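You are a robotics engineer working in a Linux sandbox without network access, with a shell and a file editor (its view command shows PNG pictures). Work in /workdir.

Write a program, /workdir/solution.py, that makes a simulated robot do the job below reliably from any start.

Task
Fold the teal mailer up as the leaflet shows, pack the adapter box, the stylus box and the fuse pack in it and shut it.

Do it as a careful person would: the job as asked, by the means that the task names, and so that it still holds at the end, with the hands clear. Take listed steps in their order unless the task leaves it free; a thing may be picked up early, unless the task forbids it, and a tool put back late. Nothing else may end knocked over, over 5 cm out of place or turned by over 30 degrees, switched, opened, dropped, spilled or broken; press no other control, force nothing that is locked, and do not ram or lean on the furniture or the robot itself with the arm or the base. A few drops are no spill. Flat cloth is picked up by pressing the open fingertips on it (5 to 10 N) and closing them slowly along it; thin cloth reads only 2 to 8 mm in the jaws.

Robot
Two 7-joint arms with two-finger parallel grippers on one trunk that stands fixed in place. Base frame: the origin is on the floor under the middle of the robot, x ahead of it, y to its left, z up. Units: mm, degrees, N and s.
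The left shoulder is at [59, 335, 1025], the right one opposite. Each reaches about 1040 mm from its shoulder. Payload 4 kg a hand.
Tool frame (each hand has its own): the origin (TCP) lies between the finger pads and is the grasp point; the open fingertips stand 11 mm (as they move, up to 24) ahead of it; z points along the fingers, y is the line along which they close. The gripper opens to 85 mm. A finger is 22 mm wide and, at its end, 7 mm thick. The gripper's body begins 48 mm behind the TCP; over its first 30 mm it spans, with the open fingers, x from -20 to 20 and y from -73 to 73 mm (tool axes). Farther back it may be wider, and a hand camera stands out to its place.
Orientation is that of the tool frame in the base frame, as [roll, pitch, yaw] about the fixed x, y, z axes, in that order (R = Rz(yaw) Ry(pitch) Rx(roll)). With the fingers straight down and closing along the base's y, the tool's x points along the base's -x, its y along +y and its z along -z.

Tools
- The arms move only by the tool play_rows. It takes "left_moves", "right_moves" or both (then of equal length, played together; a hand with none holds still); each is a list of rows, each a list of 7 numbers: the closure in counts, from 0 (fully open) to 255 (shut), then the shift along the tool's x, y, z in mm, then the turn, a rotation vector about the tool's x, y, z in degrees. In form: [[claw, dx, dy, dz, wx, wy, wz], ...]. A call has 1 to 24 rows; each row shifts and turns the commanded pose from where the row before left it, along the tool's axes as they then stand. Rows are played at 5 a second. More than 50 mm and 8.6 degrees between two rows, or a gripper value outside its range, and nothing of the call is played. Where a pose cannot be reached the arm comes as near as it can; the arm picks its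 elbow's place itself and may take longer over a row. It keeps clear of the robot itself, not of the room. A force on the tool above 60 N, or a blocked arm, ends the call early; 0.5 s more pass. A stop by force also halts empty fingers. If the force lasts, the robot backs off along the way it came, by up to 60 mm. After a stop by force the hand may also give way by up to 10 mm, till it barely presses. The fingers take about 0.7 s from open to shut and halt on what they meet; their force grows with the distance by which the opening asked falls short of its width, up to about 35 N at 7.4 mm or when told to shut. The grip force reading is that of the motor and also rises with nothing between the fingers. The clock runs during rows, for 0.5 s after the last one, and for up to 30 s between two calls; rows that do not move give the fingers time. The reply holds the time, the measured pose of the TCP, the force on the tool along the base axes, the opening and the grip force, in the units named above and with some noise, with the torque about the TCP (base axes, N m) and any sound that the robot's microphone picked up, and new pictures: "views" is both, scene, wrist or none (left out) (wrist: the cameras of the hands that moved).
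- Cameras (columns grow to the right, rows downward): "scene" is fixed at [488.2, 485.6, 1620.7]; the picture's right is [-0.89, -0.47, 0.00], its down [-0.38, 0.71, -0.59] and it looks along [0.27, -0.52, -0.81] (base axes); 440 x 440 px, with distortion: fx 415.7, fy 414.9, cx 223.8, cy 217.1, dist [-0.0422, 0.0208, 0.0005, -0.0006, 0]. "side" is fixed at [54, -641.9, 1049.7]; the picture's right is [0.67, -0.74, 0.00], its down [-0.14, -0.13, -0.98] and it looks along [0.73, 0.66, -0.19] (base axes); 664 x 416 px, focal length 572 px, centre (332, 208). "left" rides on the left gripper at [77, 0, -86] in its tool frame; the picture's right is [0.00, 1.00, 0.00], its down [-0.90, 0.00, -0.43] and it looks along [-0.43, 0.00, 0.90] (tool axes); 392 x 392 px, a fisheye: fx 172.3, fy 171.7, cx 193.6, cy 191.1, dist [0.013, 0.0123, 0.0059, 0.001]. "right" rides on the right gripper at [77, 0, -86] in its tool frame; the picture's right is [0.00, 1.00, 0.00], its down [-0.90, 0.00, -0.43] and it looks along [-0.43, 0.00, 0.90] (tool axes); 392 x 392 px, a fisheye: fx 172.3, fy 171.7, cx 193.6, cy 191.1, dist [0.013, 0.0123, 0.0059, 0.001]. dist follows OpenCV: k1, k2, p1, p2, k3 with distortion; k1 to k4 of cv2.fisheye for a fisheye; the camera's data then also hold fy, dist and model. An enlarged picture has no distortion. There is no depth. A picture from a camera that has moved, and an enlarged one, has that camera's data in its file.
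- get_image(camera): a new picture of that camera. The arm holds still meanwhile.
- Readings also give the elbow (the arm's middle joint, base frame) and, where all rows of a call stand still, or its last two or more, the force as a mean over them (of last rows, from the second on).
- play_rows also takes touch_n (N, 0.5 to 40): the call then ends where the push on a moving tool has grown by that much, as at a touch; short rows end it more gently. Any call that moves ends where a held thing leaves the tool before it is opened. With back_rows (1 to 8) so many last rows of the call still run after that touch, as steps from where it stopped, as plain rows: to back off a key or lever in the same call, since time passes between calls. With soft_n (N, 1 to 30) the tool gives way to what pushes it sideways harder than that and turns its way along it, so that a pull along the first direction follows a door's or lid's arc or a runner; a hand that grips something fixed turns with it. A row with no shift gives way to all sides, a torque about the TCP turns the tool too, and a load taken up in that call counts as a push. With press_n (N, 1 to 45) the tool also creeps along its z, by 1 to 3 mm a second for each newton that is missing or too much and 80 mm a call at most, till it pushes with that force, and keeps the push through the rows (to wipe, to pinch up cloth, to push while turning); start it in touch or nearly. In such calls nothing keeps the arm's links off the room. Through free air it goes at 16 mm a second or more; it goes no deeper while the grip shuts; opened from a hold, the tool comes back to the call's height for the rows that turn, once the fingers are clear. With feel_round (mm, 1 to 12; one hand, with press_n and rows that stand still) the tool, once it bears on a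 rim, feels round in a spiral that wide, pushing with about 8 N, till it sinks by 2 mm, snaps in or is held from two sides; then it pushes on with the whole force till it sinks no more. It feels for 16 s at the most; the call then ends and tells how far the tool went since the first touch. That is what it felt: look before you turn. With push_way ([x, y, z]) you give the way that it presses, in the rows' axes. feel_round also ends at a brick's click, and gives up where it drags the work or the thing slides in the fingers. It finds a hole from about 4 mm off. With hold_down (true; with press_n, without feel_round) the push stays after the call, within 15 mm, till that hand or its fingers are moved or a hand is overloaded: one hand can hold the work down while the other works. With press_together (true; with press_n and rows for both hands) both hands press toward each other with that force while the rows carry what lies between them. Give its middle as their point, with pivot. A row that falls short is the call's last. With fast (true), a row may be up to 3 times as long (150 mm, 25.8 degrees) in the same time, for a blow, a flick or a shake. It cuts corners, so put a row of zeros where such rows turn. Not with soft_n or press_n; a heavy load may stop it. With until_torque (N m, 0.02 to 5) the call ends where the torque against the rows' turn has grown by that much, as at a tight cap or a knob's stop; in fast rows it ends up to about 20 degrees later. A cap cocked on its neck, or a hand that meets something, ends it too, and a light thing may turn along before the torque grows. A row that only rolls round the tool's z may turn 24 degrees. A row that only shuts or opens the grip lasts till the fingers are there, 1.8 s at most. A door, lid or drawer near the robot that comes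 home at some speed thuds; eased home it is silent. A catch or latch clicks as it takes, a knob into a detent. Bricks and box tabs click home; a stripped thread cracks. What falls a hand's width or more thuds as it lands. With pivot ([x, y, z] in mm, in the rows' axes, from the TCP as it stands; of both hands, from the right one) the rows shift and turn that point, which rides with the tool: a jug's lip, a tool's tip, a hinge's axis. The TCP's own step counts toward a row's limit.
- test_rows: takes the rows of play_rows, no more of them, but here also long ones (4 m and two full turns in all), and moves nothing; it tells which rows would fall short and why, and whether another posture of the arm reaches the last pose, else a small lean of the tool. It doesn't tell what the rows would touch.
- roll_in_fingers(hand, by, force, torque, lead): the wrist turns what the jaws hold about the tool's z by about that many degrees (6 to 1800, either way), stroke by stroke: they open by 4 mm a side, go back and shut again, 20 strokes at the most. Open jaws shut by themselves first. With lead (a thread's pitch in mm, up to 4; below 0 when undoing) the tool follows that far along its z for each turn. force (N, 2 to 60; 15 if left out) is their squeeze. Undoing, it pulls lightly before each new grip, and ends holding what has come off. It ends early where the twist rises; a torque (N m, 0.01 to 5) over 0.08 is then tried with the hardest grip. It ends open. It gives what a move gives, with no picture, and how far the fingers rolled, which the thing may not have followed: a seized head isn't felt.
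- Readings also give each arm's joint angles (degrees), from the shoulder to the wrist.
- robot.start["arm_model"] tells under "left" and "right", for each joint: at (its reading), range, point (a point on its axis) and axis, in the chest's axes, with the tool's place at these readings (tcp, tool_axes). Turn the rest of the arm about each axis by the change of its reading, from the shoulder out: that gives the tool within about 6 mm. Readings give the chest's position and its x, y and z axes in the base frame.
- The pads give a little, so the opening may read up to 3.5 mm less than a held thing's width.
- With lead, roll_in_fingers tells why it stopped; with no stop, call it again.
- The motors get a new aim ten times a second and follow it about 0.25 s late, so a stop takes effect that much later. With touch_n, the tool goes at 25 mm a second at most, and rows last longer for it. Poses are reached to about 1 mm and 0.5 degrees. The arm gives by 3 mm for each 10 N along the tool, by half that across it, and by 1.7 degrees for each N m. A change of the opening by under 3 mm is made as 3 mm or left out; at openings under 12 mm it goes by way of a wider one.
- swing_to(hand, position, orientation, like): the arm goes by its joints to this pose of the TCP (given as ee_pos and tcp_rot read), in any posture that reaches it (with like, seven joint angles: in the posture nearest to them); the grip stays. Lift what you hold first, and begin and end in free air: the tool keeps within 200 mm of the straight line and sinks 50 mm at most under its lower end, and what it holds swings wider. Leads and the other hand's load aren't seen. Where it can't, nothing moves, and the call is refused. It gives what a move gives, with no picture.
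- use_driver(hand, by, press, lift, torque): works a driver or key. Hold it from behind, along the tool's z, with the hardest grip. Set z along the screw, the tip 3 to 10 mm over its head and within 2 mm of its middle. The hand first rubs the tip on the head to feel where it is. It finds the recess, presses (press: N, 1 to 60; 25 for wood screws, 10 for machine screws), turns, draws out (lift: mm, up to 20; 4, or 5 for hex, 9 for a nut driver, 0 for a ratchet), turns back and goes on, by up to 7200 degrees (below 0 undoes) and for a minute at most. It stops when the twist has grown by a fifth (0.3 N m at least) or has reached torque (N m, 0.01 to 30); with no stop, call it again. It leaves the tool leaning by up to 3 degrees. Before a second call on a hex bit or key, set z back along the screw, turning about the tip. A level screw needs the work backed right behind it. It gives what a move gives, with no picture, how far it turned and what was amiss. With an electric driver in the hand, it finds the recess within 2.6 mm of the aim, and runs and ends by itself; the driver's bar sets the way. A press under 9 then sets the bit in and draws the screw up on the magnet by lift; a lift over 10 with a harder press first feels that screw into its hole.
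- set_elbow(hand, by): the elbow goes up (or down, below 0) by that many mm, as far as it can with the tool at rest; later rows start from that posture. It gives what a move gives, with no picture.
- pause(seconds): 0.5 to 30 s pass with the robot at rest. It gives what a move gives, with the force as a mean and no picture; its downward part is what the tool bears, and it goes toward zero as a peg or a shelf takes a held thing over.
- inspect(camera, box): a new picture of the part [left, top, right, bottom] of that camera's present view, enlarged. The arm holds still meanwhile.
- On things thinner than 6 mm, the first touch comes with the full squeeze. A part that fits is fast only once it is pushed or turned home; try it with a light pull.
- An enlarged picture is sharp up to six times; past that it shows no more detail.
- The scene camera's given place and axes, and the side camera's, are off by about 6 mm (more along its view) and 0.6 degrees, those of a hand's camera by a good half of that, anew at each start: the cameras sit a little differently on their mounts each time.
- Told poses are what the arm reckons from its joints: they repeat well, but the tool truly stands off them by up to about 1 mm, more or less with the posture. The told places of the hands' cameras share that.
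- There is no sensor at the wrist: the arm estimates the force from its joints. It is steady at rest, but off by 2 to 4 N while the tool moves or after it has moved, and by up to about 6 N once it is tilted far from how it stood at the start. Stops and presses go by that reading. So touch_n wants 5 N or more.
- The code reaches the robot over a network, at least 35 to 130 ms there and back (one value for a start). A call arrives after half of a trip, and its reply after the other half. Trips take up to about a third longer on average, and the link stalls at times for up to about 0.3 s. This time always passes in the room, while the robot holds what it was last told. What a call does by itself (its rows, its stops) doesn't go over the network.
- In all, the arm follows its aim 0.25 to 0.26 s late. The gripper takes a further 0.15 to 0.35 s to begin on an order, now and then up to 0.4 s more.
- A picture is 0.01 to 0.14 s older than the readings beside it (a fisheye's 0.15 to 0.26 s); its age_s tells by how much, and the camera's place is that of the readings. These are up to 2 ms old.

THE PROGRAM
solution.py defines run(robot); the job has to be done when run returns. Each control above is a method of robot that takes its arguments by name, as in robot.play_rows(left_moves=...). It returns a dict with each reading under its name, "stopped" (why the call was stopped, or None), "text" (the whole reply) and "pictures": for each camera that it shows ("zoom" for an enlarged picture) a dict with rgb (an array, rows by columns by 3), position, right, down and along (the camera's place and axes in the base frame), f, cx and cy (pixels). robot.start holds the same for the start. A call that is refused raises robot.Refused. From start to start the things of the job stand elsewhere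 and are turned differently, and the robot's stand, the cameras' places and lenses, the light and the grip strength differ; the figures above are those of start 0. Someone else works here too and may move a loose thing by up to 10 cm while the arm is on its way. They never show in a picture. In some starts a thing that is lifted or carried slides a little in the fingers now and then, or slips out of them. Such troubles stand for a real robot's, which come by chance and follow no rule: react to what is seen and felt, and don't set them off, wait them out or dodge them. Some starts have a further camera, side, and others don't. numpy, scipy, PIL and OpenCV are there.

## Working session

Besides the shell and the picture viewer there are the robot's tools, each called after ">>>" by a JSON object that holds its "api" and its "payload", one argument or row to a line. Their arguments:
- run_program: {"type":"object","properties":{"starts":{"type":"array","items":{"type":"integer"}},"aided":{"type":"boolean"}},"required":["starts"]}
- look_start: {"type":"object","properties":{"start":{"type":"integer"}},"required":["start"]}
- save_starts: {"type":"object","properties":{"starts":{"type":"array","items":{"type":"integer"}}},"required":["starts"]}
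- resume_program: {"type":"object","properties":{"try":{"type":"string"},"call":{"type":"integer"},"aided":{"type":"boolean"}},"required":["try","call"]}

Start 0 reads:
clock: 0.0
left_ee_pos: [490.2, 234.8, 1015.7]
left_tcp_rot: [180.0, 0.0, 180.0]
left_ft_force: [0.0, 0.0, 0.0]
left_torque: [0.0, 0.0, 0.0]
left_grip_width: 85.2
left_gripper_force: 0.0
left_joint angles: [-8.7, 22.6, -30.5, 87.4, 11.7, 73.2, 156.7]
left_elbow: [215.8, 359.9, 1414.9]
right_ee_pos: [506.1, -196.7, 988.6]
right_tcp_rot: [-179.8, 0.0, -179.8]
right_ft_force: [0.0, 0.0, 0.0]
right_torque: [0.0, 0.0, 0.0]
right_grip_width: 85.2
right_gripper_force: 0.1
right_joint angles: [-13.9, 32.6, -50.3, 85.3, 25.7, 74.2, 141.2]
right_elbow: [273.9, -391.0, 1382.0]
chest position: [-0.0, -0.1, 1024.7]
chest axes: [[1.0, 0.0, 0.0], [0.0, 1.0, 0.0], [0.0, 0.0, 1.0]]
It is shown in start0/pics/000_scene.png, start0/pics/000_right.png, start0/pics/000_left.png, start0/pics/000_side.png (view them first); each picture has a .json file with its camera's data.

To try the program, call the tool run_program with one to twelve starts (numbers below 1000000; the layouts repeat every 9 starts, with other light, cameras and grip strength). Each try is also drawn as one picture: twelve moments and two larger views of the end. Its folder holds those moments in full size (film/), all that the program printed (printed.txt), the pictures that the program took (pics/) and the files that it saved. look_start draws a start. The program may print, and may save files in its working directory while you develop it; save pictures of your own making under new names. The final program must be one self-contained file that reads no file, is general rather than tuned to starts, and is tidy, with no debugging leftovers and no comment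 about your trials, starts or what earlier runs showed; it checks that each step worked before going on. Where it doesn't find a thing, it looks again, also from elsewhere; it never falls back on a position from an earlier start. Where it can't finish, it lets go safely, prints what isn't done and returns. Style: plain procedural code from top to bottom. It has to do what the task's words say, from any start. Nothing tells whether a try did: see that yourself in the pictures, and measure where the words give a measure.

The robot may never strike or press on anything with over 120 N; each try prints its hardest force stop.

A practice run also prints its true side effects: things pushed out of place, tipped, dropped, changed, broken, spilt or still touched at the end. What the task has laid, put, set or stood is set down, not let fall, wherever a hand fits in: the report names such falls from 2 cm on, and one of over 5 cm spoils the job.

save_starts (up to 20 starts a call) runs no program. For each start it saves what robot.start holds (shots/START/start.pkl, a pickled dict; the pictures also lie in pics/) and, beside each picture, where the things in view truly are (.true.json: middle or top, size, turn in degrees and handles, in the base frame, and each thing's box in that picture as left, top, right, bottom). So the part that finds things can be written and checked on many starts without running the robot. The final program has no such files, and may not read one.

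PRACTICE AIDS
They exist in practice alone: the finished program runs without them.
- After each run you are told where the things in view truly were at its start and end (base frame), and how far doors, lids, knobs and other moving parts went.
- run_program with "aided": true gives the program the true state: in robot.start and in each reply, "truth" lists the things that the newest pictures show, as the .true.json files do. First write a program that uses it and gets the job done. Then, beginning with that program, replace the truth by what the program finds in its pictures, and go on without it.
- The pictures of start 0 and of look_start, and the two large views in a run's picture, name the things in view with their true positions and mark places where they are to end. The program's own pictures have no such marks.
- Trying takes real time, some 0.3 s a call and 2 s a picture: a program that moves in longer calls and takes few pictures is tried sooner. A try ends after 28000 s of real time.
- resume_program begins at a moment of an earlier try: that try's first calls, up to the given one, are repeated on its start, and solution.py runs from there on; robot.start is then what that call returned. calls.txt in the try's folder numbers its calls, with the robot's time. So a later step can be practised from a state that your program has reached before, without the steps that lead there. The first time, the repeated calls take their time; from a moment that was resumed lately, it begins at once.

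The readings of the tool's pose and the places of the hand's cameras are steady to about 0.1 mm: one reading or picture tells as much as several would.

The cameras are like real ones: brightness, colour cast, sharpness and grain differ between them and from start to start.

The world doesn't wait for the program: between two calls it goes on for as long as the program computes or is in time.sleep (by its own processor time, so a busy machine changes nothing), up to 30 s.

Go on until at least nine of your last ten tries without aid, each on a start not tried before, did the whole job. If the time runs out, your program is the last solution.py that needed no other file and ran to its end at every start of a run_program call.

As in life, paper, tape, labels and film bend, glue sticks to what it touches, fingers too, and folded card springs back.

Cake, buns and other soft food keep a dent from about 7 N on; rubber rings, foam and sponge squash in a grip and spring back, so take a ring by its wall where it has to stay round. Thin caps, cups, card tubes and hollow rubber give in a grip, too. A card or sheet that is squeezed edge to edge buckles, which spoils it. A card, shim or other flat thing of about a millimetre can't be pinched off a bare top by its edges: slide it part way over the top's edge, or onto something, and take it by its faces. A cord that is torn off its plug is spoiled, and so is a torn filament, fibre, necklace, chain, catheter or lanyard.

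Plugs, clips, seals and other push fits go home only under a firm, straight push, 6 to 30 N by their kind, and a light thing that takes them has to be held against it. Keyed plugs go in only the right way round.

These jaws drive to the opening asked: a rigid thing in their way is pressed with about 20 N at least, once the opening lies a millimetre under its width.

```bash
cd /workdir; ls -laR . | head -50; for f in start0/pics/*.json; do echo $f; cat $f; echo; done; nproc; free -g; python3 -V
```

```text
.:
total 16
drwxr-xr-x  4 agent agent 4096 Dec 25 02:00 .
drwxr-xr-x 22 root  root  4096 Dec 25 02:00 ..
drwxr-xr-x  2 agent agent 4096 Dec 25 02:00 pics
drwxr-xr-x  3 agent agent 4096 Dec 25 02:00 start0

./pics:
total 8
drwxr-xr-x 2 agent agent 4096 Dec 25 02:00 .
drwxr-xr-x 4 agent agent 4096 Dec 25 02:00 ..

./start0:
total 12
drwxr-xr-x 3 agent agent 4096 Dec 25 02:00 .
drwxr-xr-x 4 agent agent 4096 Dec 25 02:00 ..
drwxr-xr-x 2 agent agent 4096 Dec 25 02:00 pics

./start0/pics:
total 1104
drwxr-xr-x 2 agent agent   4096 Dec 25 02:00 .
drwxr-xr-x 3 agent agent   4096 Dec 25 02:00 ..
-rw-r--r-- 1 agent agent    266 Jan  1  1970 000_left.json
-rw-r--r-- 1 agent agent 213497 Jan  1  1970 000_left.png
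-rw-r--r-- 1 agent agent    268 Jan  1  1970 000_right.json
-rw-r--r-- 1 agent agent 208495 Jan  1  1970 000_right.png
-rw-r--r-- 1 agent agent    274 Jan  1  1970 000_scene.json
-rw-r--r-- 1 agent agent 306462 Jan  1  1970 000_scene.png
-rw-r--r-- 1 agent agent    195 Jan  1  1970 000_side.json
-rw-r--r-- 1 agent agent 371380 Jan  1  1970 000_side.png
start0/pics/000_left.json
{"position": [413.4, 235.8, 1101.5], "right": [0.0005, 1.0, 0.0003], "down": [0.9029, -0.0005, 0.4297], "along": [0.4297, 0.0001, -0.9029], "f": 172.3, "cx": 193.6, "cy": 191.1, "fy": 171.7, "dist": [0.013, 0.0123, 0.0059, 0.001], "model": "fisheye", "age_s": 0.167}
start0/pics/000_right.json
{"position": [428.0, -197.9, 1074.3], "right": [-0.0032, 1.0, -0.0014], "down": [0.9031, 0.0035, 0.4294], "along": [0.4294, 0.0001, -0.9032], "f": 172.3, "cx": 193.6, "cy": 191.1, "fy": 171.7, "dist": [0.013, 0.0123, 0.0059, 0.001], "model": "fisheye", "age_s": 0.199}
start0/pics/000_scene.json
{"position": [488.2, 485.6, 1620.7], "right": [-0.8852, -0.4651, 0.0], "down": [-0.3755, 0.7147, -0.59], "along": [0.2745, -0.5223, -0.8074], "f": 415.7, "cx": 223.8, "cy": 217.1, "fy": 414.9, "dist": [-0.0422, 0.0208, 0.0005, -0.0006, 0], "model": "radial", "age_s": 0.024}
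start0/pics/000_side.json
{"position": [54.0, -641.9, 1049.7], "right": [0.6698, -0.7426, 0.0], "down": [-0.1444, -0.1303, -0.9809], "along": [0.7284, 0.657, -0.1945], "f": 571.5, "cx": 332.0, "cy": 208.0, "age_s": 0.035}
2
               total        used        free      shared  buff/cache   available
Mem:               3           0           3           0           0           3
Swap:              0           0           0
Python 3.13.15
```

View /workdir/start0/pics/000_scene.png

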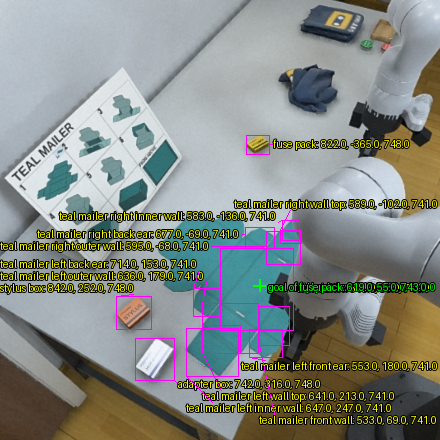

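View /workdir/start0/pics/000_right.png

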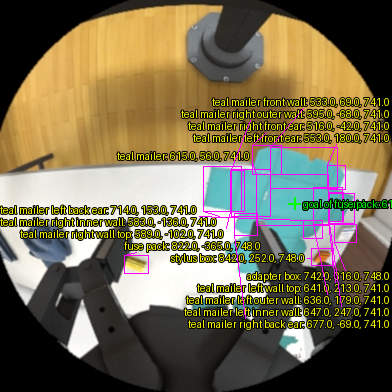

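View /workdir/start0/pics/000_left.png

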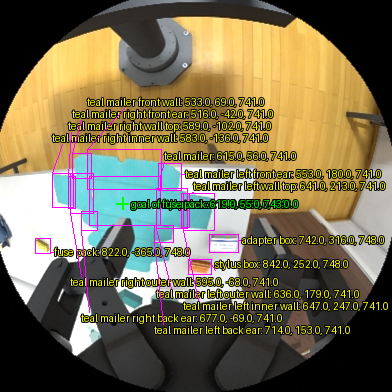

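View /workdir/start0/pics/000_side.png

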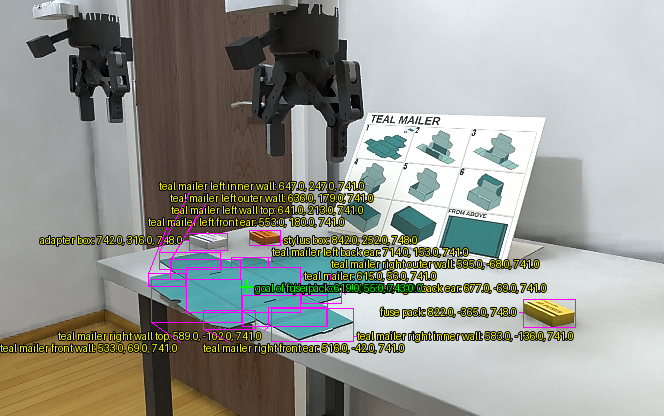

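>>> {"api": "save_starts", "payload": {
  "starts": [0,1,2,3,4,5,6,7,8,9,10,11,12,13,14,15,16,17]
}}

```text
shots/0: start.pkl, pics/000_scene.true.json, pics/000_right.true.json, pics/000_left.true.json, pics/000_side.true.json
shots/1: start.pkl, pics/000_scene.true.json, pics/000_right.true.json, pics/000_left.true.json, pics/000_side.true.json
shots/2: start.pkl, pics/000_scene.true.json, pics/000_right.true.json, pics/000_left.true.json, pics/000_side.true.json
shots/3: start.pkl, pics/000_scene.true.json, pics/000_right.true.json, pics/000_left.true.json, pics/000_side.true.json
shots/4: start.pkl, pics/000_scene.true.json, pics/000_right.true.json, pics/000_left.true.json, pics/000_side.true.json
shots/5: start.pkl, pics/000_scene.true.json, pics/000_right.true.json, pics/000_left.true.json, pics/000_side.true.json
shots/6: start.pkl, pics/000_scene.true.json, pics/000_right.true.json, pics/000_left.true.json, pics/000_side.true.json
shots/7: start.pkl, pics/000_scene.true.json, pics/000_right.true.json, pics/000_left.true.json, pics/000_side.true.json
shots/8: start.pkl, pics/000_scene.true.json, pics/000_right.true.json, pics/000_left.true.json, pics/000_side.true.json
shots/9: start.pkl, pics/000_scene.true.json, pics/000_right.true.json, pics/000_left.true.json, pics/000_side.true.json
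shots/10: start.pkl, pics/000_scene.true.json, pics/000_right.true.json, pics/000_left.true.json, pics/000_side.true.json
shots/11: start.pkl, pics/000_scene.true.json, pics/000_right.true.json, pics/000_left.true.json, pics/000_side.true.json
shots/12: start.pkl, pics/000_scene.true.json, pics/000_right.true.json, pics/000_left.true.json, pics/000_side.true.json
shots/13: start.pkl, pics/000_scene.true.json, pics/000_right.true.json, pics/000_left.true.json, pics/000_side.true.json
shots/14: start.pkl, pics/000_scene.true.json, pics/000_right.true.json, pics/000_left.true.json, pics/000_side.true.json
shots/15: start.pkl, pics/000_scene.true.json, pics/000_right.true.json, pics/000_left.true.json, pics/000_side.true.json
shots/16: start.pkl, pics/000_scene.true.json, pics/000_right.true.json, pics/000_left.true.json, pics/000_side.true.json
shots/17: start.pkl, pics/000_scene.true.json, pics/000_right.true.json, pics/000_left.true.json, pics/000_side.true.json
```

```bash
cd /workdir; ls shots/0 shots/0/pics; cat shots/0/pics/000_scene.true.json; python3 -c "
import pickle
d=pickle.load(open('shots/0/start.pkl','rb'))
for k,v in d.items():
    if k=='pictures':
        for c,p in v.items(): print(c,{a:(b.shape if hasattr(b,'shape') else b) for a,b in p.items()})
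    else: print(k,v)
"
```

```text
shots/0:
pics
start.pkl

shots/0/pics:
000_left.json
000_left.png
000_left.true.json
000_right.json
000_right.png
000_right.true.json
000_scene.json
000_scene.png
000_scene.true.json
000_side.json
000_side.png
000_side.true.json
{"time_s": 0.0, "things": [{"name": "teal mailer", "centre": [615.0, 56.0, 741.0], "size": [186.0, 103.0, 3.0], "yaw": -99.0, "tilt": 0, "foot_top_z": [740.0, 743.0], "box": [220, 248, 293, 330]}, {"name": "adapter box", "centre": [742.0, 316.0, 748.0], "size": [72.0, 46.0, 16.0], "yaw": -94.0, "tilt": 0, "foot_top_z": [740.0, 756.0], "box": [135, 338, 174, 380]}, {"name": "teal mailer inside", "top": [619.0, 55.0, 743.0], "size": [142.0, 76.0], "yaw": -99.0}, {"name": "stylus box", "centre": [842.0, 252.0, 748.0], "size": [60.0, 44.0, 16.0], "yaw": -107.0, "tilt": 0, "foot_top_z": [740.0, 756.0], "box": [116, 296, 151, 329]}, {"name": "fuse pack", "centre": [822.0, -365.0, 748.0], "size": [56.0, 40.0, 16.0], "yaw": -115.0, "tilt": 0, "foot_top_z": [740.0, 756.0], "box": [246, 135, 269, 154]}, {"name": "teal mailer right inner wall", "centre": [583.0, -136.0, 741.0], "handles": [[580.0, -159.0, 741.0]], "moves": "turns", "axis": [-0.99, 0.16, 0.0], "pivot": [588.0, -105.0, 741.0], "now": -0.0, "shut_open": [90.0, 0.0], "box": [282, 220, 299, 240]}, {"name": "teal mailer right wall top", "centre": [589.0, -102.0, 741.0], "moves": "turns", "axis": [-0.99, 0.16, 0.0], "pivot": [589.0, -99.0, 741.0], "now": -0.0, "shut_open": [90.0, 0.0], "box": [280, 230, 301, 243]}, {"name": "teal mailer left front ear", "centre": [553.0, 180.0, 741.0], "handles": [[560.0, 196.0, 741.0]], "moves": "turns", "axis": [0.99, -0.16, 0.0], "pivot": [547.0, 158.0, 741.0], "now": -0.0, "shut_open": [90.0, 0.0], "box": [249, 329, 282, 357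]}, {"name": "teal mailer right front ear", "centre": [516.0, -42.0, 741.0], "handles": [[517.0, -59.0, 741.0]], "moves": "turns", "axis": [-0.99, 0.16, 0.0], "pivot": [518.0, -19.0, 741.0], "now": -0.0, "shut_open": [90.0, 0.0]}, {"name": "teal mailer right outer wall", "centre": [595.0, -68.0, 741.0], "moves": "turns", "axis": [-0.99, 0.16, 0.0], "pivot": [600.0, -36.0, 741.0], "now": -0.0, "shut_open": [90.0, 0.0], "box": [266, 231, 300, 264]}, {"name": "teal mailer left wall top", "centre": [641.0, 213.0, 741.0], "moves": "turns", "axis": [0.99, -0.16, 0.0], "pivot": [641.0, 210.0, 741.0], "now": -0.0, "shut_open": [90.0, 0.0], "box": [202, 325, 240, 353]}, {"name": "teal mailer left outer wall", "centre": [636.0, 179.0, 741.0], "moves": "turns", "axis": [0.99, -0.16, 0.0], "pivot": [630.0, 148.0, 741.0], "now": -0.0, "shut_open": [90.0, 0.0], "box": [202, 303, 258, 353]}, {"name": "teal mailer left inner wall", "centre": [647.0, 247.0, 741.0], "handles": [[651.0, 270.0, 741.0]], "moves": "turns", "axis": [0.99, -0.16, 0.0], "pivot": [642.0, 216.0, 741.0], "now": -0.0, "shut_open": [90.0, 0.0], "box": [186, 328, 238, 376]}, {"name": "teal mailer front wall", "centre": [533.0, 69.0, 741.0], "moves": "turns", "axis": [0.16, 0.99, 0.0], "pivot": [564.0, 64.0, 741.0], "now": -0.0, "shut_open": [90.0, 0.0], "box": [259, 306, 289, 345]}, {"name": "teal mailer right back ear", "centre": [677.0, -69.0, 741.0], "handles": [[671.0, -85.0, 741.0]], "moves": "turns", "axis": [-0.99, 0.16, 0.0], "pivot": [683.0, -47.0, 741.0], "now": 0.0, "shut_open": [90.0, 0.0], "box": [245, 227, 274, 248]}, {"name": "teal mailer left back ear", "centre": [714.0, 153.0, 741.0], "handles": [[713.0, 170.0, 741.0]], "moves": "turns", "axis": [0.99, -0.16, 0.0], "pivot": [712.0, 131.0, 741.0], "now":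 0.0, "shut_open": [90.0, 0.0], "box": [193, 288, 220, 316]}]}stopped None
text clock: 0.0
left_ee_pos: [490.2, 234.8, 1015.7]
left_tcp_rot: [180.0, 0.0, 180.0]
left_ft_force: [0.0, 0.0, 0.0]
left_torque: [0.0, 0.0, 0.0]
left_grip_width: 85.2
left_gripper_force: 0.0
left_joint angles: [-8.7, 22.6, -30.5, 87.4, 11.7, 73.2, 156.7]
left_elbow: [215.8, 359.9, 1414.9]
right_ee_pos: [506.1, -196.7, 988.6]
right_tcp_rot: [-179.8, 0.0, -179.8]
right_ft_force: [0.0, 0.0, 0.0]
right_torque: [0.0, 0.0, 0.0]
right_grip_width: 85.2
right_gripper_force: 0.1
right_joint angles: [-13.9, 32.6, -50.3, 85.3, 25.7, 74.2, 141.2]
right_elbow: [273.9, -391.0, 1382.0]
chest position: [-0.0, -0.1, 1024.7]
chest axes: [[1.0, 0.0, 0.0], [0.0, 1.0, 0.0], [0.0, 0.0, 1.0]]
clock 0.0
left_ee_pos [490.2, 234.8, 1015.7]
left_tcp_rot [180.0, 0.0, 180.0]
left_ft_force [0.0, 0.0, 0.0]
left_torque [0.0, 0.0, 0.0]
left_grip_width 85.2
left_gripper_force 0.0
left_joint angles [-8.7, 22.6, -30.5, 87.4, 11.7, 73.2, 156.7]
left_elbow [215.8, 359.9, 1414.9]
right_ee_pos [506.1, -196.7, 988.6]
right_tcp_rot [-179.8, 0.0, -179.8]
right_ft_force [0.0, 0.0, 0.0]
right_torque [0.0, 0.0, 0.0]
right_grip_width 85.2
right_gripper_force 0.1
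right_joint angles [-13.9, 32.6, -50.3, 85.3, 25.7, 74.2, 141.2]
right_elbow [273.9, -391.0, 1382.0]
chest position [-0.0, -0.1, 1024.7]
chest axes [[1.0, 0.0, 0.0], [0.0, 1.0, 0.0], [0.0, 0.0, 1.0]]
scene {'position': (3,), 'right': (3,), 'down': (3,), 'along': (3,), 'f': 415.7, 'cx': 223.8, 'cy': 217.1, 'fy': 414.9, 'dist': (5,), 'model': 'radial', 'age_s': 0.024, 'rgb': (440, 440, 3)}
right {'position': (3,), 'right': (3,), 'down': (3,), 'along': (3,), 'f': 172.3, 'cx': 193.6, 'cy': 191.1, 'fy': 171.7, 'dist': (4,), 'model': 'fisheye', 'age_s': 0.199, 'rgb': (392, 392, 3)}
left {'position': (3,), 'right': (3,), 'down': (3,), 'along': (3,), 'f': 172.3, 'cx': 193.6, 'cy': 191.1, 'fy': 171.7, 'dist': (4,), 'model': 'fisheye', 'age_s': 0.167, 'rgb': (392, 392, 3)}
side {'position': (3,), 'right': (3,), 'down': (3,), 'along': (3,), 'f': 571.5, 'cx': 332.0, 'cy': 208.0, 'age_s': 0.035, 'rgb': (416, 664, 3)}
arm_model {'left': {'at': [-8.71, 22.57, -30.53, 87.37, 11.73, 73.25, 156.7], 'range': [[-175.0, 175.0], [-126.0, 126.0], [-175.0, 175.0], [2.0, 145.0], [-175.0, 175.0], [-117.0, 117.0], [-175.0, 175.0]], 'point': [[60.0, 330.0, -128.4], [59.2, 335.3, 0.0], [138.0, 353.8, 194.3], [215.8, 360.2, 389.8], [397.0, 275.4, 331.0], [490.1, 235.1, 300.5], [490.0, 234.8, 133.0]], 'axis': [[0.0, 0.0, -1.0], [-0.1514, 0.9885, 0.0], [0.3794, 0.0581, 0.9234], [0.3334, 0.9224, -0.195], [0.8796, -0.3787, -0.2879], [0.3954, 0.9185, -0.0004], [0.0001, -0.0004, -1.0]], 'slides': [False, False, False, False, False, False, False], 'tcp': [490.0, 234.8, -9.0], 'tool_axes': [[-1.0, -0.0001, -0.0001], [-0.0001, 1.0, -0.0004], [0.0001, -0.0004, -1.0]]}, 'right': {'at': [-13.93, 32.63, -50.28, 85.34, 25.66, 74.16, 141.21], 'range': [[-175.0, 175.0], [-126.0, 126.0], [-175.0, 175.0], [2.0, 145.0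], [-175.0, 175.0], [-117.0, 117.0], [-175.0, 175.0]], 'point': [[60.0, -330.0, -128.4], [58.7, -335.2, 0.0], [167.3, -368.7, 177.2], [274.3, -391.1, 357.0], [427.1, -260.1, 302.4], [506.2, -195.9, 273.2], [506.1, -196.3, 105.8]], 'axis': [[0.0, 0.0, 1.0], [0.2407, 0.9706, 0.0], [-0.5233, 0.1297, -0.8422], [-0.475, 0.7761, 0.4147], [-0.7477, -0.6045, 0.2749], [-0.6291, 0.7773, -0.0019], [0.0004, 0.0027, 1.0]], 'slides': [False, False, False, False, False, False, False], 'tcp': [506.0, -196.6, -36.3], 'tool_axes': [[-1.0, -0.0034, 0.0004], [-0.0034, 1.0, -0.0027], [-0.0004, -0.0027, -1.0]]}}
```

```bash
cd /workdir; mkdir -p v; cat > tools_sheet.py <<'E'
import pickle, numpy as np
from PIL import Image
for cam in ['scene','side','left','right']:
    ims=[]
    for s in range(9):
        d=pickle.load(open(f'shots/{s}/start.pkl','rb'))
        ims.append(d['pictures'][cam]['rgb'] if cam in d['pictures'] else None)
    sh=[i.shape for i in ims if i is not None]; print(cam,sh)
    H=max(s[0] for s in sh);W=max(s[1] for s in sh)
    out=np.zeros((3*H,3*W,3),np.uint8)
    for i,im in enumerate(ims):
        if im is not None: out[i//3*H:i//3*H+im.shape[0],i%3*W:i%3*W+im.shape[1]]=im
    Image.fromarray(out).save(f'v/sheet_{cam}.png')
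E
python3 tools_sheet.py
python3 - <<'E'
import json,glob,pickle
for s in range(18):
    T={}
    for f in glob.glob(f'/workdir/shots/{s}/pics/*.true.json'):
        for t in json.load(open(f))['things']: T[t['name']]=t
    d=pickle.load(open(f'/workdir/shots/{s}/start.pkl','rb'))
    print(s, list(d['pictures']), d['left_ee_pos'], d['right_ee_pos'], d['chest position'], d['pictures']['scene']['position'])
    for n,t in T.items():
        if 'size' in t: print('   ',n,t.get('centre',t.get('top')),t['size'],t['yaw'])
    if s==0: print(list(T))
E
```

```text
scene [(440, 440, 3), (440, 440, 3), (440, 440, 3), (440, 440, 3), (440, 440, 3), (440, 440, 3), (440, 440, 3), (440, 440, 3), (440, 440, 3)]
side [(416, 664, 3), (416, 664, 3), (416, 664, 3), (416, 664, 3), (416, 664, 3), (416, 664, 3), (416, 664, 3), (416, 664, 3), (416, 664, 3)]
left [(392, 392, 3), (392, 392, 3), (392, 392, 3), (392, 392, 3), (392, 392, 3), (392, 392, 3), (392, 392, 3), (392, 392, 3), (392, 392, 3)]
right [(392, 392, 3), (392, 392, 3), (392, 392, 3), (392, 392, 3), (392, 392, 3), (392, 392, 3), (392, 392, 3), (392, 392, 3), (392, 392, 3)]
0 ['scene', 'right', 'left', 'side'] [490.2, 234.8, 1015.7] [506.1, -196.7, 988.6] [-0.0, -0.1, 1024.7] [ 488.2  485.6 1620.7]
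    teal mailer [615.0, 56.0, 741.0] [186.0, 103.0, 3.0] -99.0
    adapter box [742.0, 316.0, 748.0] [72.0, 46.0, 16.0] -94.0
    teal mailer inside [619.0, 55.0, 743.0] [142.0, 76.0] -99.0
    stylus box [842.0, 252.0, 748.0] [60.0, 44.0, 16.0] -107.0
    fuse pack [822.0, -365.0, 748.0] [56.0, 40.0, 16.0] -115.0
['teal mailer', 'adapter box', 'teal mailer inside', 'stylus box', 'fuse pack', 'teal mailer right inner wall', 'teal mailer right wall top', 'teal mailer left front ear', 'teal mailer right front ear', 'teal mailer right outer wall', 'teal mailer left wall top', 'teal mailer left outer wall', 'teal mailer left inner wall', 'teal mailer front wall', 'teal mailer right back ear', 'teal mailer left back ear']
1 ['scene', 'right', 'left', 'side'] [485.8, 243.9, 1064.0] [522.1, -150.5, 1031.0] [-0.1, -0.0, 1024.6] [ 448.8  617.4 1456.3]
    teal mailer [596.0, 66.0, 741.0] [186.0, 103.0, 3.0] -79.0
    adapter box [706.0, 310.0, 748.0] [72.0, 46.0, 16.0] -87.0
    teal mailer inside [600.0, 67.0, 743.0] [142.0, 76.0] -79.0
    stylus box [863.0, 270.0, 748.0] [60.0, 44.0, 16.0] -74.0
    fuse pack [708.0, -250.0, 748.0] [56.0, 40.0, 16.0] -112.0
2 ['scene', 'right', 'left', 'side'] [430.8, 160.2, 1074.0] [487.2, -239.8, 1052.1] [-0.0, 0.1, 1024.9] [ 555.9 -706.7 1397.1]
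    teal mailer [615.0, -17.0, 741.0] [186.0, 103.0, 3.0] -82.0
    adapter box [689.0, 249.0, 748.0] [72.0, 46.0, 16.0] -95.0
    teal mailer inside [619.0, -16.0, 743.0] [142.0, 76.0] -82.0
    stylus box [758.0, 260.0, 748.0] [60.0, 44.0, 16.0] -81.0
    fuse pack [781.0, -315.0, 748.0] [56.0, 40.0, 16.0] -134.0
3 ['scene', 'right', 'left', 'side'] [303.7, 579.7, 1079.3] [428.6, -167.6, 1079.9] [0.1, 0.0, 1024.7] [ 341.4  680.5 1715.7]
    teal mailer [598.0, -29.0, 741.0] [186.0, 103.0, 3.0] -90.0
    adapter box [707.0, 247.0, 748.0] [72.0, 46.0, 16.0] -89.0
    teal mailer inside [602.0, -29.0, 743.0] [142.0, 76.0] -90.0
    stylus box [813.0, 240.0, 748.0] [60.0, 44.0, 16.0] -95.0
    fuse pack [864.0, -249.0, 748.0] [56.0, 40.0, 16.0] -78.0
4 ['scene', 'right', 'left', 'side'] [491.2, 232.6, 1035.4] [529.5, -122.2, 1027.0] [-0.0, -0.1, 1024.7] [ 255.5  571.4 1322. ]
    teal mailer [612.0, 42.0, 741.0] [186.0, 103.0, 3.0] -80.0
    adapter box [686.0, 264.0, 748.0] [72.0, 46.0, 16.0] -105.0
    teal mailer inside [616.0, 43.0, 743.0] [142.0, 76.0] -80.0
    stylus box [774.0, 272.0, 748.0] [60.0, 44.0, 16.0] -94.0
    fuse pack [736.0, -339.0, 748.0] [56.0, 40.0, 16.0] -124.0
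5 ['scene', 'right', 'left', 'side'] [521.7, 150.4, 991.2] [509.3, -188.8, 990.4] [-0.1, -0.1, 1024.7] [  158.7 -1329.9  1857.2]
    teal mailer [609.0, -61.0, 741.0] [186.0, 103.0, 3.0] -79.0
    adapter box [716.0, 197.0, 748.0] [72.0, 46.0, 16.0] -96.0
    teal mailer inside [613.0, -60.0, 743.0] [142.0, 76.0] -79.0
    stylus box [803.0, 189.0, 748.0] [60.0, 44.0, 16.0] -121.0
    fuse pack [849.0, -390.0, 748.0] [56.0, 40.0, 16.0] -77.0
6 ['scene', 'right', 'left', 'side'] [446.1, 110.9, 1057.6] [488.9, -237.3, 1024.2] [-0.0, 0.1, 1024.8] [ 277.7  523.1 1468.9]
    teal mailer [624.0, -121.0, 741.0] [186.0, 103.0, 3.0] -67.0
    adapter box [566.0, 211.0, 748.0] [72.0, 46.0, 16.0] -101.0
    teal mailer inside [627.0, -119.0, 743.0] [142.0, 76.0] -67.0
    stylus box [668.0, 165.0, 748.0] [60.0, 44.0, 16.0] -78.0
    fuse pack [823.0, -343.0, 748.0] [56.0, 40.0, 16.0] -138.0
7 ['scene', 'right', 'left', 'side'] [513.1, 181.0, 1023.6] [545.2, -230.4, 976.6] [-0.1, -0.0, 1024.7] [ 623.1 -718.6 1412.3]
    teal mailer [630.0, -44.0, 741.0] [186.0, 103.0, 3.0] -88.0
    adapter box [669.0, 254.0, 748.0] [72.0, 46.0, 16.0] -105.0
    teal mailer inside [634.0, -44.0, 743.0] [142.0, 76.0] -88.0
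    stylus box [751.0, 260.0, 748.0] [60.0, 44.0, 16.0] -95.0
    fuse pack [748.0, -343.0, 748.0] [56.0, 40.0, 16.0] -63.0
8 ['scene', 'right', 'left', 'side'] [495.9, 221.7, 1064.2] [429.8, -163.1, 1078.0] [-0.0, -0.2, 1025.0] [  410.6 -1006.9  1488.2]
    teal mailer [611.0, -17.0, 741.0] [186.0, 103.0, 3.0] -99.0
    adapter box [748.0, 164.0, 748.0] [72.0, 46.0, 16.0] -97.0
    teal mailer inside [615.0, -17.0, 743.0] [142.0, 76.0] -99.0
    stylus box [700.0, 262.0, 748.0] [60.0, 44.0, 16.0] -64.0
    fuse pack [761.0, -296.0, 748.0] [56.0, 40.0, 16.0] -92.0
9 ['scene', 'right', 'left', 'side'] [480.9, 252.8, 992.5] [505.5, -198.4, 994.2] [-0.0, 0.0, 1024.9] [ 529.3 -594.7 1580.7]
    teal mailer [615.0, 56.0, 741.0] [186.0, 103.0, 3.0] -99.0
    adapter box [742.0, 316.0, 748.0] [72.0, 46.0, 16.0] -94.0
    teal mailer inside [619.0, 55.0, 743.0] [142.0, 76.0] -99.0
    stylus box [842.0, 252.0, 748.0] [60.0, 44.0, 16.0] -107.0
    fuse pack [822.0, -365.0, 748.0] [56.0, 40.0, 16.0] -115.0
10 ['scene', 'right', 'left', 'side'] [544.2, 310.9, 978.1] [438.9, -135.5, 1062.9] [-0.0, 0.1, 1024.8] [ 551.9 -447.3 1575.1]
    teal mailer [596.0, 66.0, 741.0] [186.0, 103.0, 3.0] -79.0
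    adapter box [706.0, 310.0, 748.0] [72.0, 46.0, 16.0] -87.0
    teal mailer inside [600.0, 67.0, 743.0] [142.0, 76.0] -79.0
    stylus box [863.0, 269.0, 748.0] [60.0, 44.0, 16.0] -74.0
    fuse pack [708.0, -250.0, 748.0] [56.0, 40.0, 16.0] -112.0
11 ['scene', 'right', 'left', 'side'] [491.0, 232.0, 978.9] [443.4, -121.6, 1041.9] [0.2, 0.1, 1024.8] [ 585.1 -510.7 1595.1]
    teal mailer [615.0, -17.0, 741.0] [186.0, 103.0, 3.0] -82.0
    adapter box [689.0, 248.0, 748.0] [72.0, 46.0, 16.0] -95.0
    teal mailer inside [619.0, -16.0, 743.0] [142.0, 76.0] -82.0
    stylus box [759.0, 260.0, 748.0] [60.0, 44.0, 16.0] -81.0
    fuse pack [781.0, -316.0, 748.0] [56.0, 40.0, 16.0] -134.0
12 ['scene', 'right', 'left', 'side'] [477.4, 259.4, 1069.5] [499.9, -213.4, 1027.7] [0.0, -0.0, 1024.8] [ 282.3  942.9 1591.9]
    teal mailer [598.0, -29.0, 741.0] [186.0, 103.0, 3.0] -90.0
    adapter box [707.0, 247.0, 748.0] [72.0, 46.0, 16.0] -89.0
    teal mailer inside [602.0, -29.0, 743.0] [142.0, 76.0] -90.0
    stylus box [813.0, 240.0, 748.0] [60.0, 44.0, 16.0] -95.0
    fuse pack [864.0, -249.0, 748.0] [56.0, 40.0, 16.0] -78.0
13 ['scene', 'right', 'left', 'side'] [461.9, 286.8, 1039.0] [507.7, -193.4, 1021.0] [-0.1, 0.1, 1024.7] [  277.9 -1381.9  1714.7]
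    teal mailer [612.0, 42.0, 741.0] [186.0, 103.0, 3.0] -80.0
    adapter box [686.0, 264.0, 748.0] [72.0, 46.0, 16.0] -105.0
    teal mailer inside [616.0, 43.0, 743.0] [142.0, 76.0] -80.0
    stylus box [774.0, 272.0, 748.0] [60.0, 44.0, 16.0] -94.0
    fuse pack [736.0, -339.0, 748.0] [56.0, 40.0, 16.0] -124.0
14 ['scene', 'right', 'left', 'side'] [490.0, 233.8, 977.5] [530.7, -278.3, 1013.8] [-0.2, -0.1, 1024.8] [ 496.5  625.  1397.8]
    teal mailer [609.0, -61.0, 741.0] [186.0, 103.0, 3.0] -79.0
    adapter box [716.0, 197.0, 748.0] [72.0, 46.0, 16.0] -96.0
    teal mailer inside [613.0, -60.0, 743.0] [142.0, 76.0] -79.0
    stylus box [803.0, 189.0, 748.0] [60.0, 44.0, 16.0] -121.0
    fuse pack [849.0, -390.0, 748.0] [56.0, 40.0, 16.0] -77.0
15 ['scene', 'right', 'left', 'side'] [512.4, 180.6, 981.6] [483.4, -248.3, 1015.6] [0.2, 0.2, 1024.7] [ 926.5  788.5 1753.6]
    teal mailer [624.0, -121.0, 741.0] [186.0, 103.0, 3.0] -68.0
    adapter box [566.0, 211.0, 748.0] [72.0, 46.0, 16.0] -101.0
    teal mailer inside [627.0, -119.0, 743.0] [142.0, 76.0] -68.0
    stylus box [668.0, 165.0, 748.0] [60.0, 44.0, 16.0] -78.0
    fuse pack [823.0, -344.0, 748.0] [56.0, 40.0, 16.0] -138.0
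16 ['scene', 'right', 'left', 'side'] [553.4, 294.4, 978.3] [438.0, -139.8, 1071.1] [0.1, 0.0, 1024.7] [  403.  -1047.9  1493.9]
    teal mailer [630.0, -44.0, 741.0] [186.0, 103.0, 3.0] -88.0
    adapter box [669.0, 254.0, 748.0] [72.0, 46.0, 16.0] -105.0
    teal mailer inside [634.0, -43.0, 743.0] [142.0, 76.0] -88.0
    stylus box [751.0, 260.0, 748.0] [60.0, 44.0, 16.0] -95.0
    fuse pack [748.0, -342.0, 748.0] [56.0, 40.0, 16.0] -63.0
17 ['scene', 'right', 'left', 'side'] [496.5, 221.2, 990.7] [505.1, -200.2, 1025.9] [-0.1, 0.1, 1024.9] [ 675.9 -628.2 1461.7]
    teal mailer [611.0, -17.0, 741.0] [186.0, 103.0, 3.0] -99.0
    adapter box [748.0, 164.0, 748.0] [72.0, 46.0, 16.0] -97.0
    teal mailer inside [615.0, -17.0, 743.0] [142.0, 76.0] -99.0
    stylus box [700.0, 262.0, 748.0] [60.0, 44.0, 16.0] -64.0
    fuse pack [761.0, -296.0, 748.0] [56.0, 40.0, 16.0] -92.0
```

View /workdir/v/sheet_scene.png

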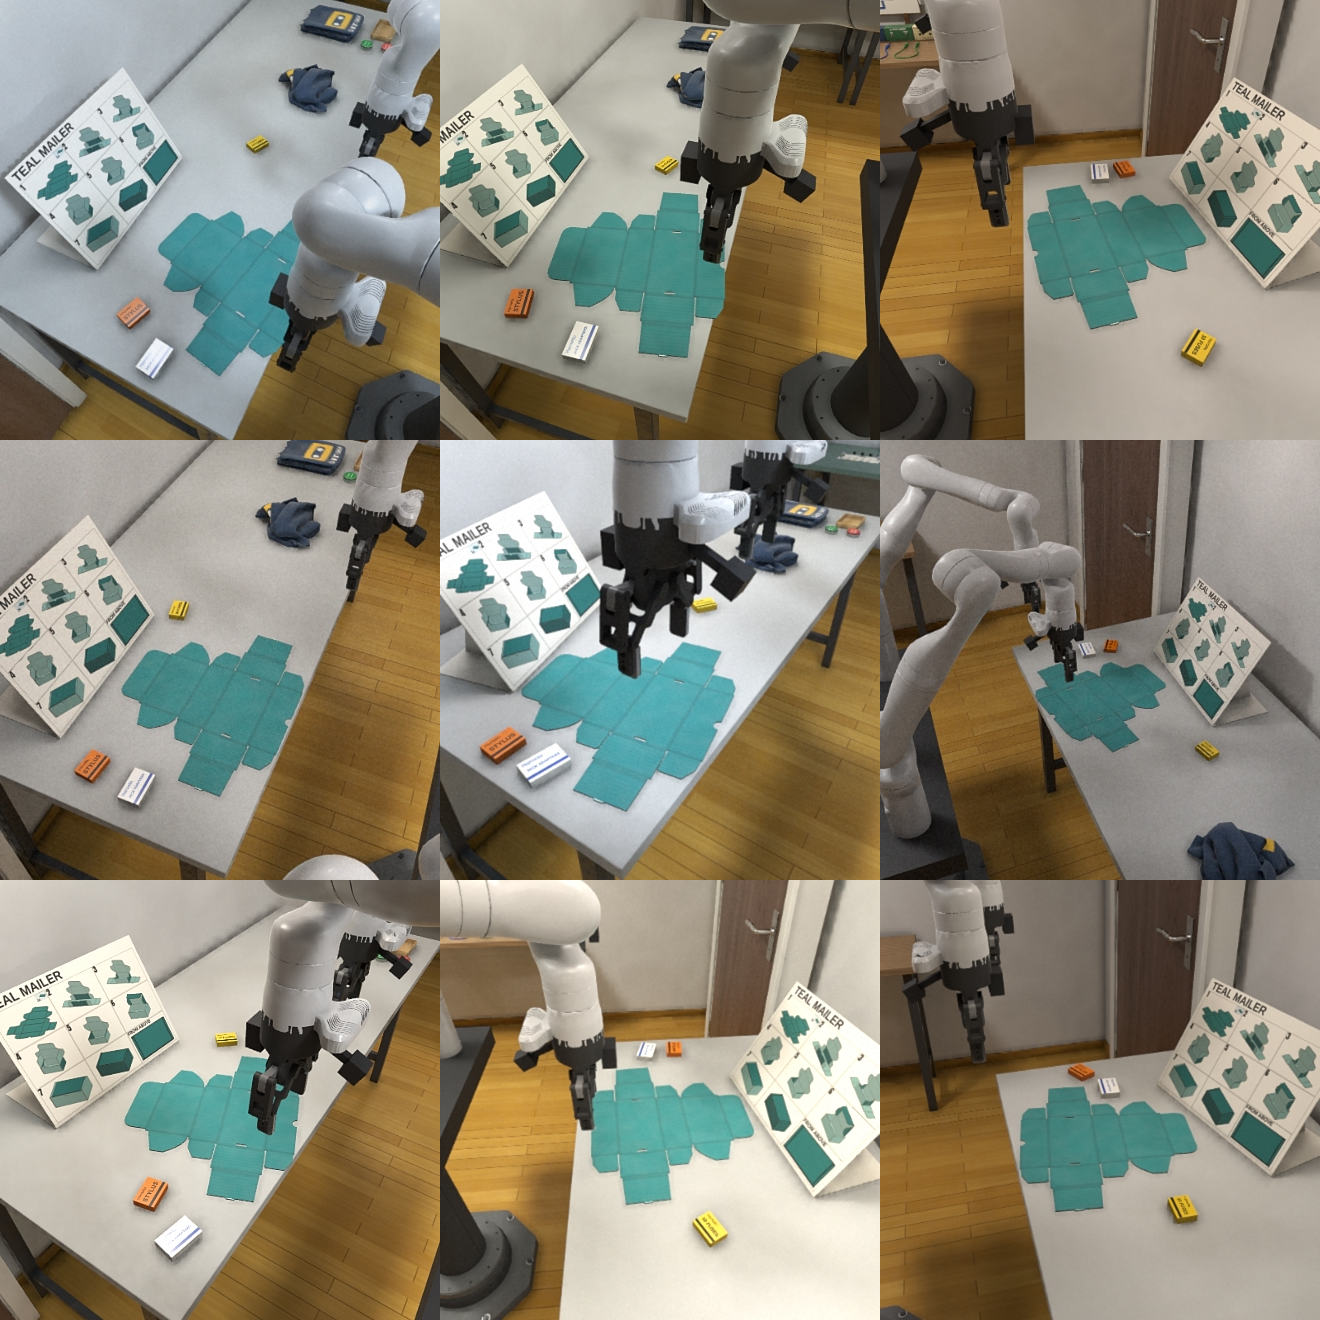

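View /workdir/v/sheet_side.png

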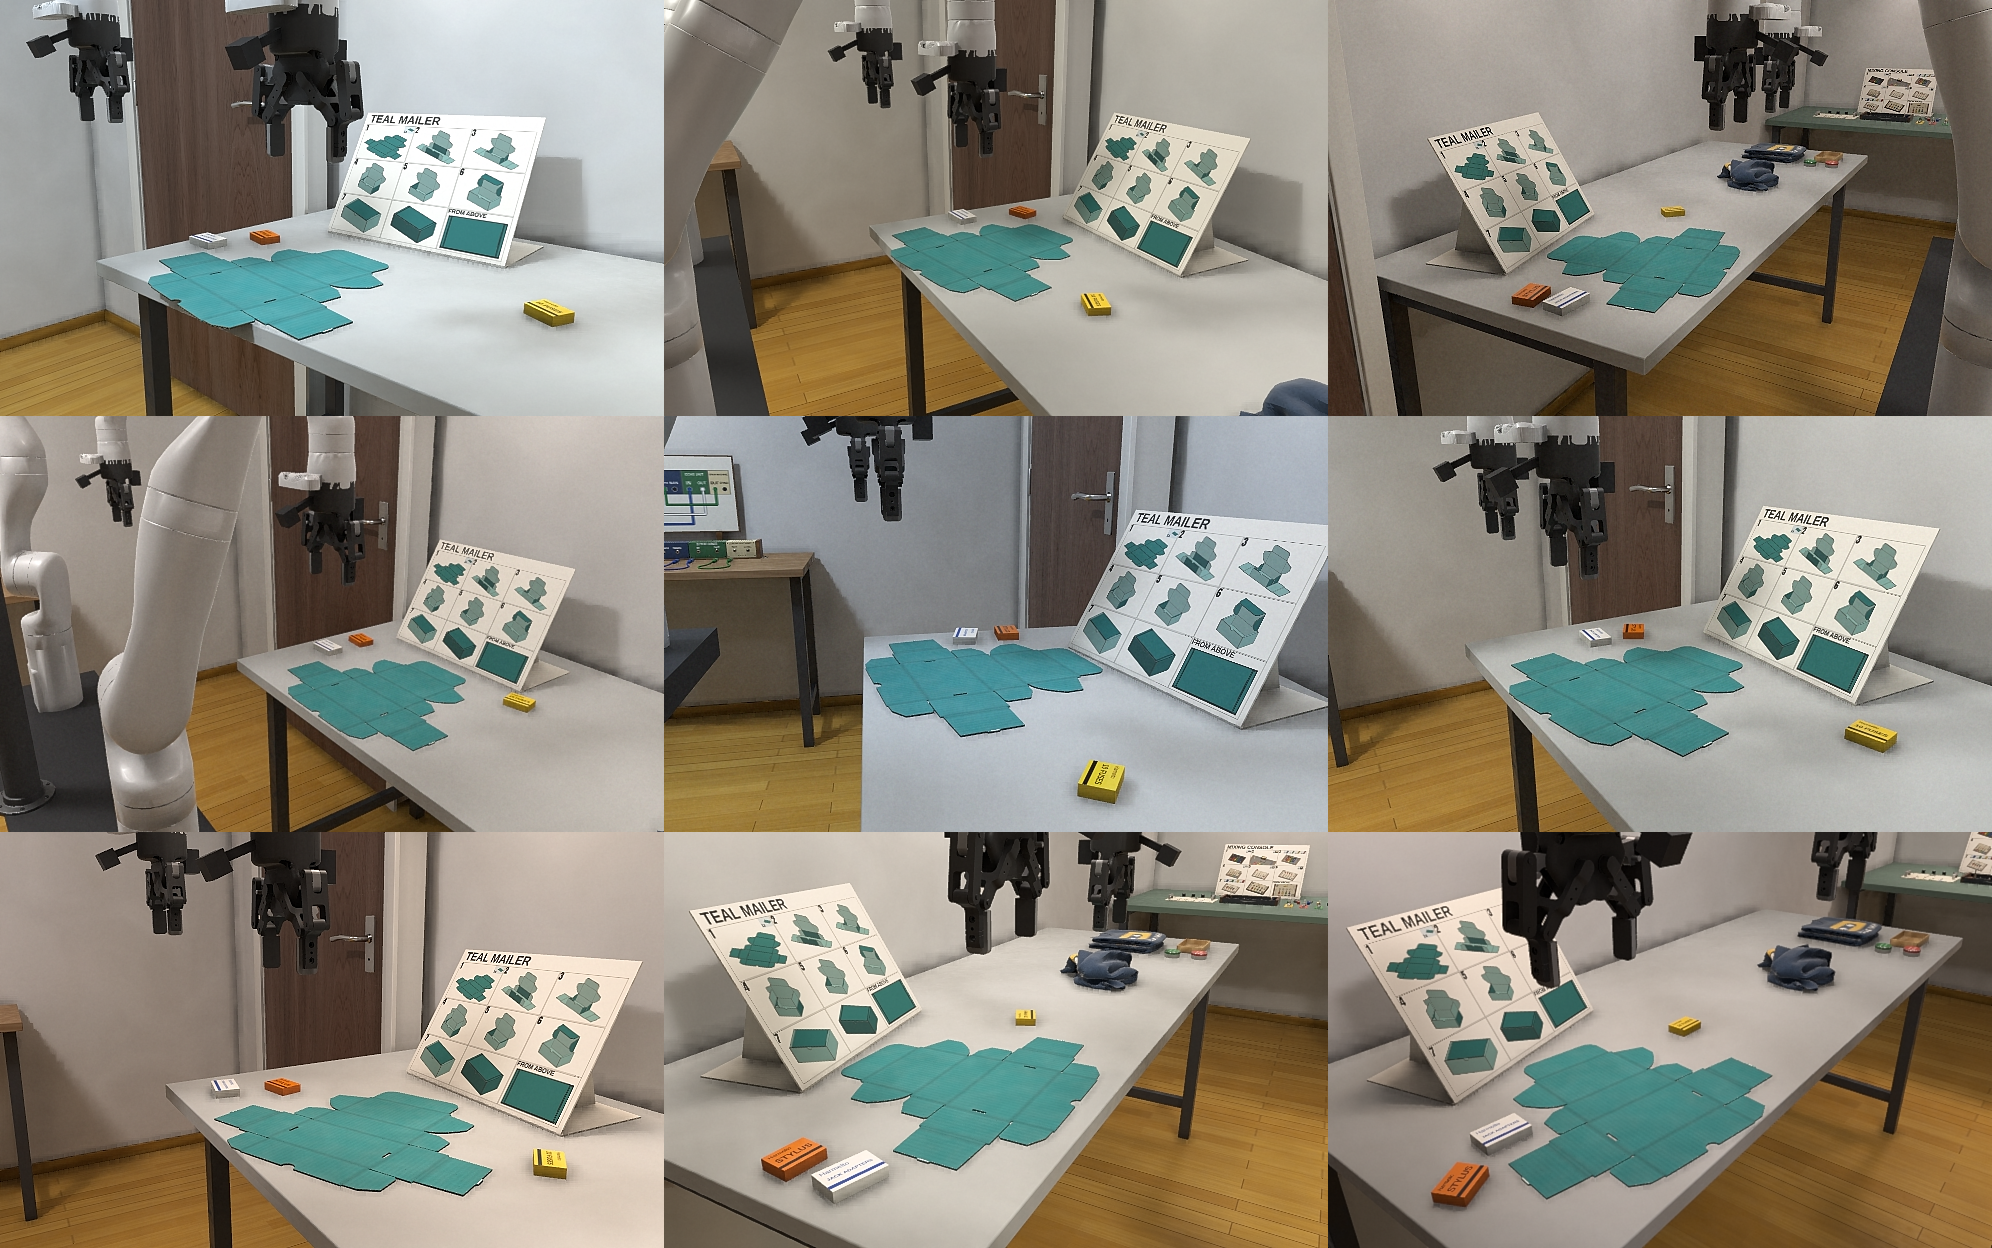

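View /workdir/v/sheet_left.png

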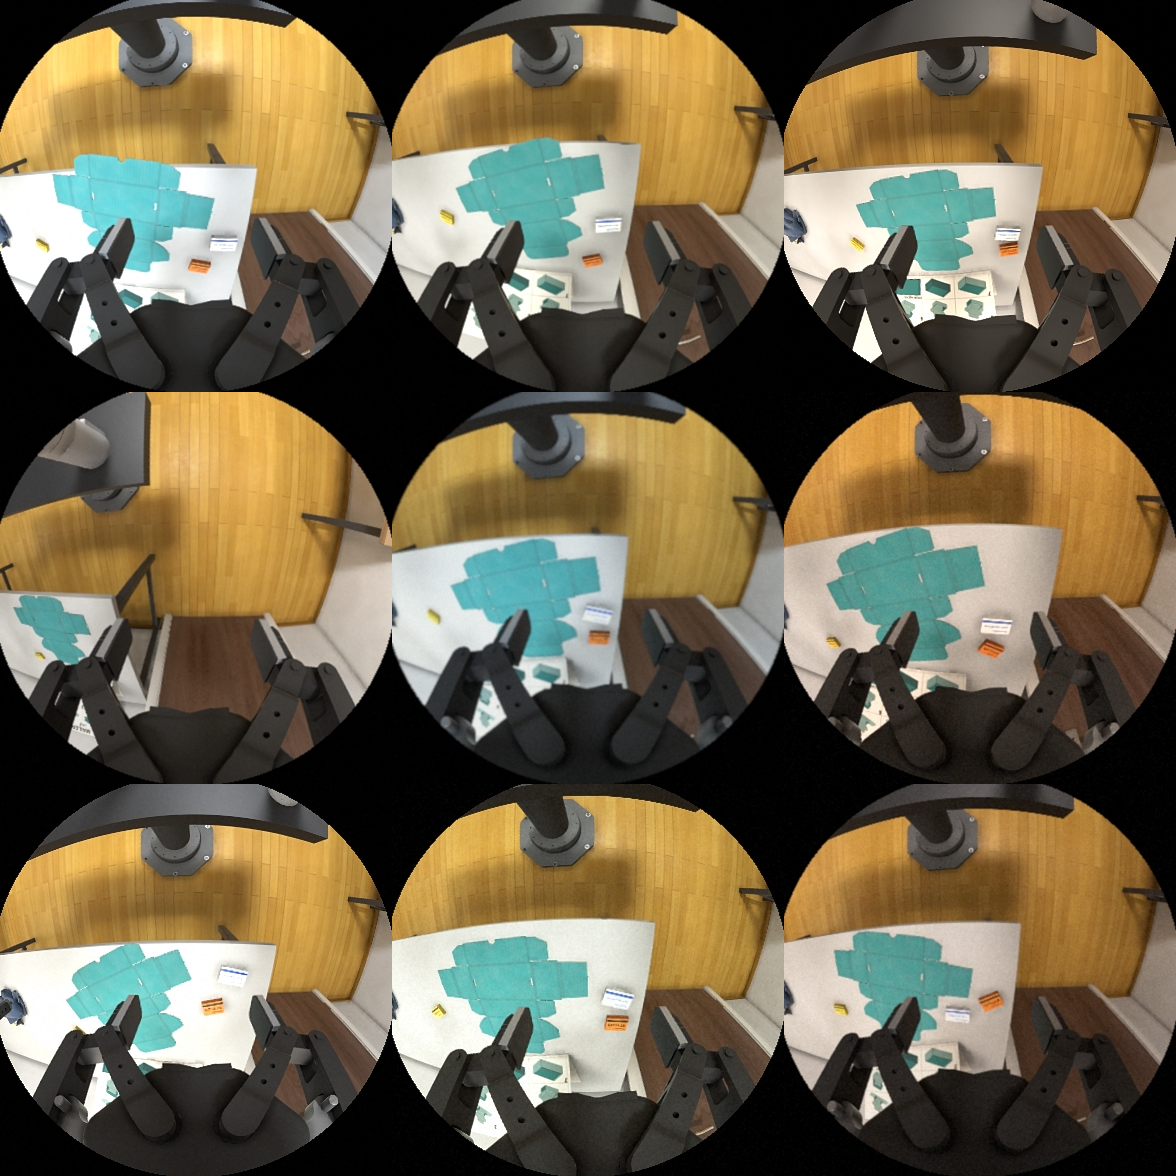

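```bash
cd /workdir; cat > solution.py <<'E'
import numpy as np
from PIL import Image
def run(robot):
    print(robot.start.get('truth'))
    def z(cam,box,name):
        r=robot.inspect(camera=cam,box=box)
        p=r['pictures']['zoom']
        print(name,{k:(v.shape if k=='rgb' else v) for k,v in p.items()})
        Image.fromarray(p['rgb']).save(name+'.png')
    z('side',[425,85,664,310],'leaf_all')
    z('side',[450,105,560,190],'leaf_a')
    z('side',[540,105,664,200],'leaf_b')
    z('side',[425,150,545,240],'leaf_c')
    z('side',[520,165,640,250],'leaf_d')
    z('side',[410,195,540,290],'leaf_e')
    z('side',[195,205,445,335],'blank')
    z('scene',[70,200,290,380],'blank_s')
E
```

```text
(no output)
```

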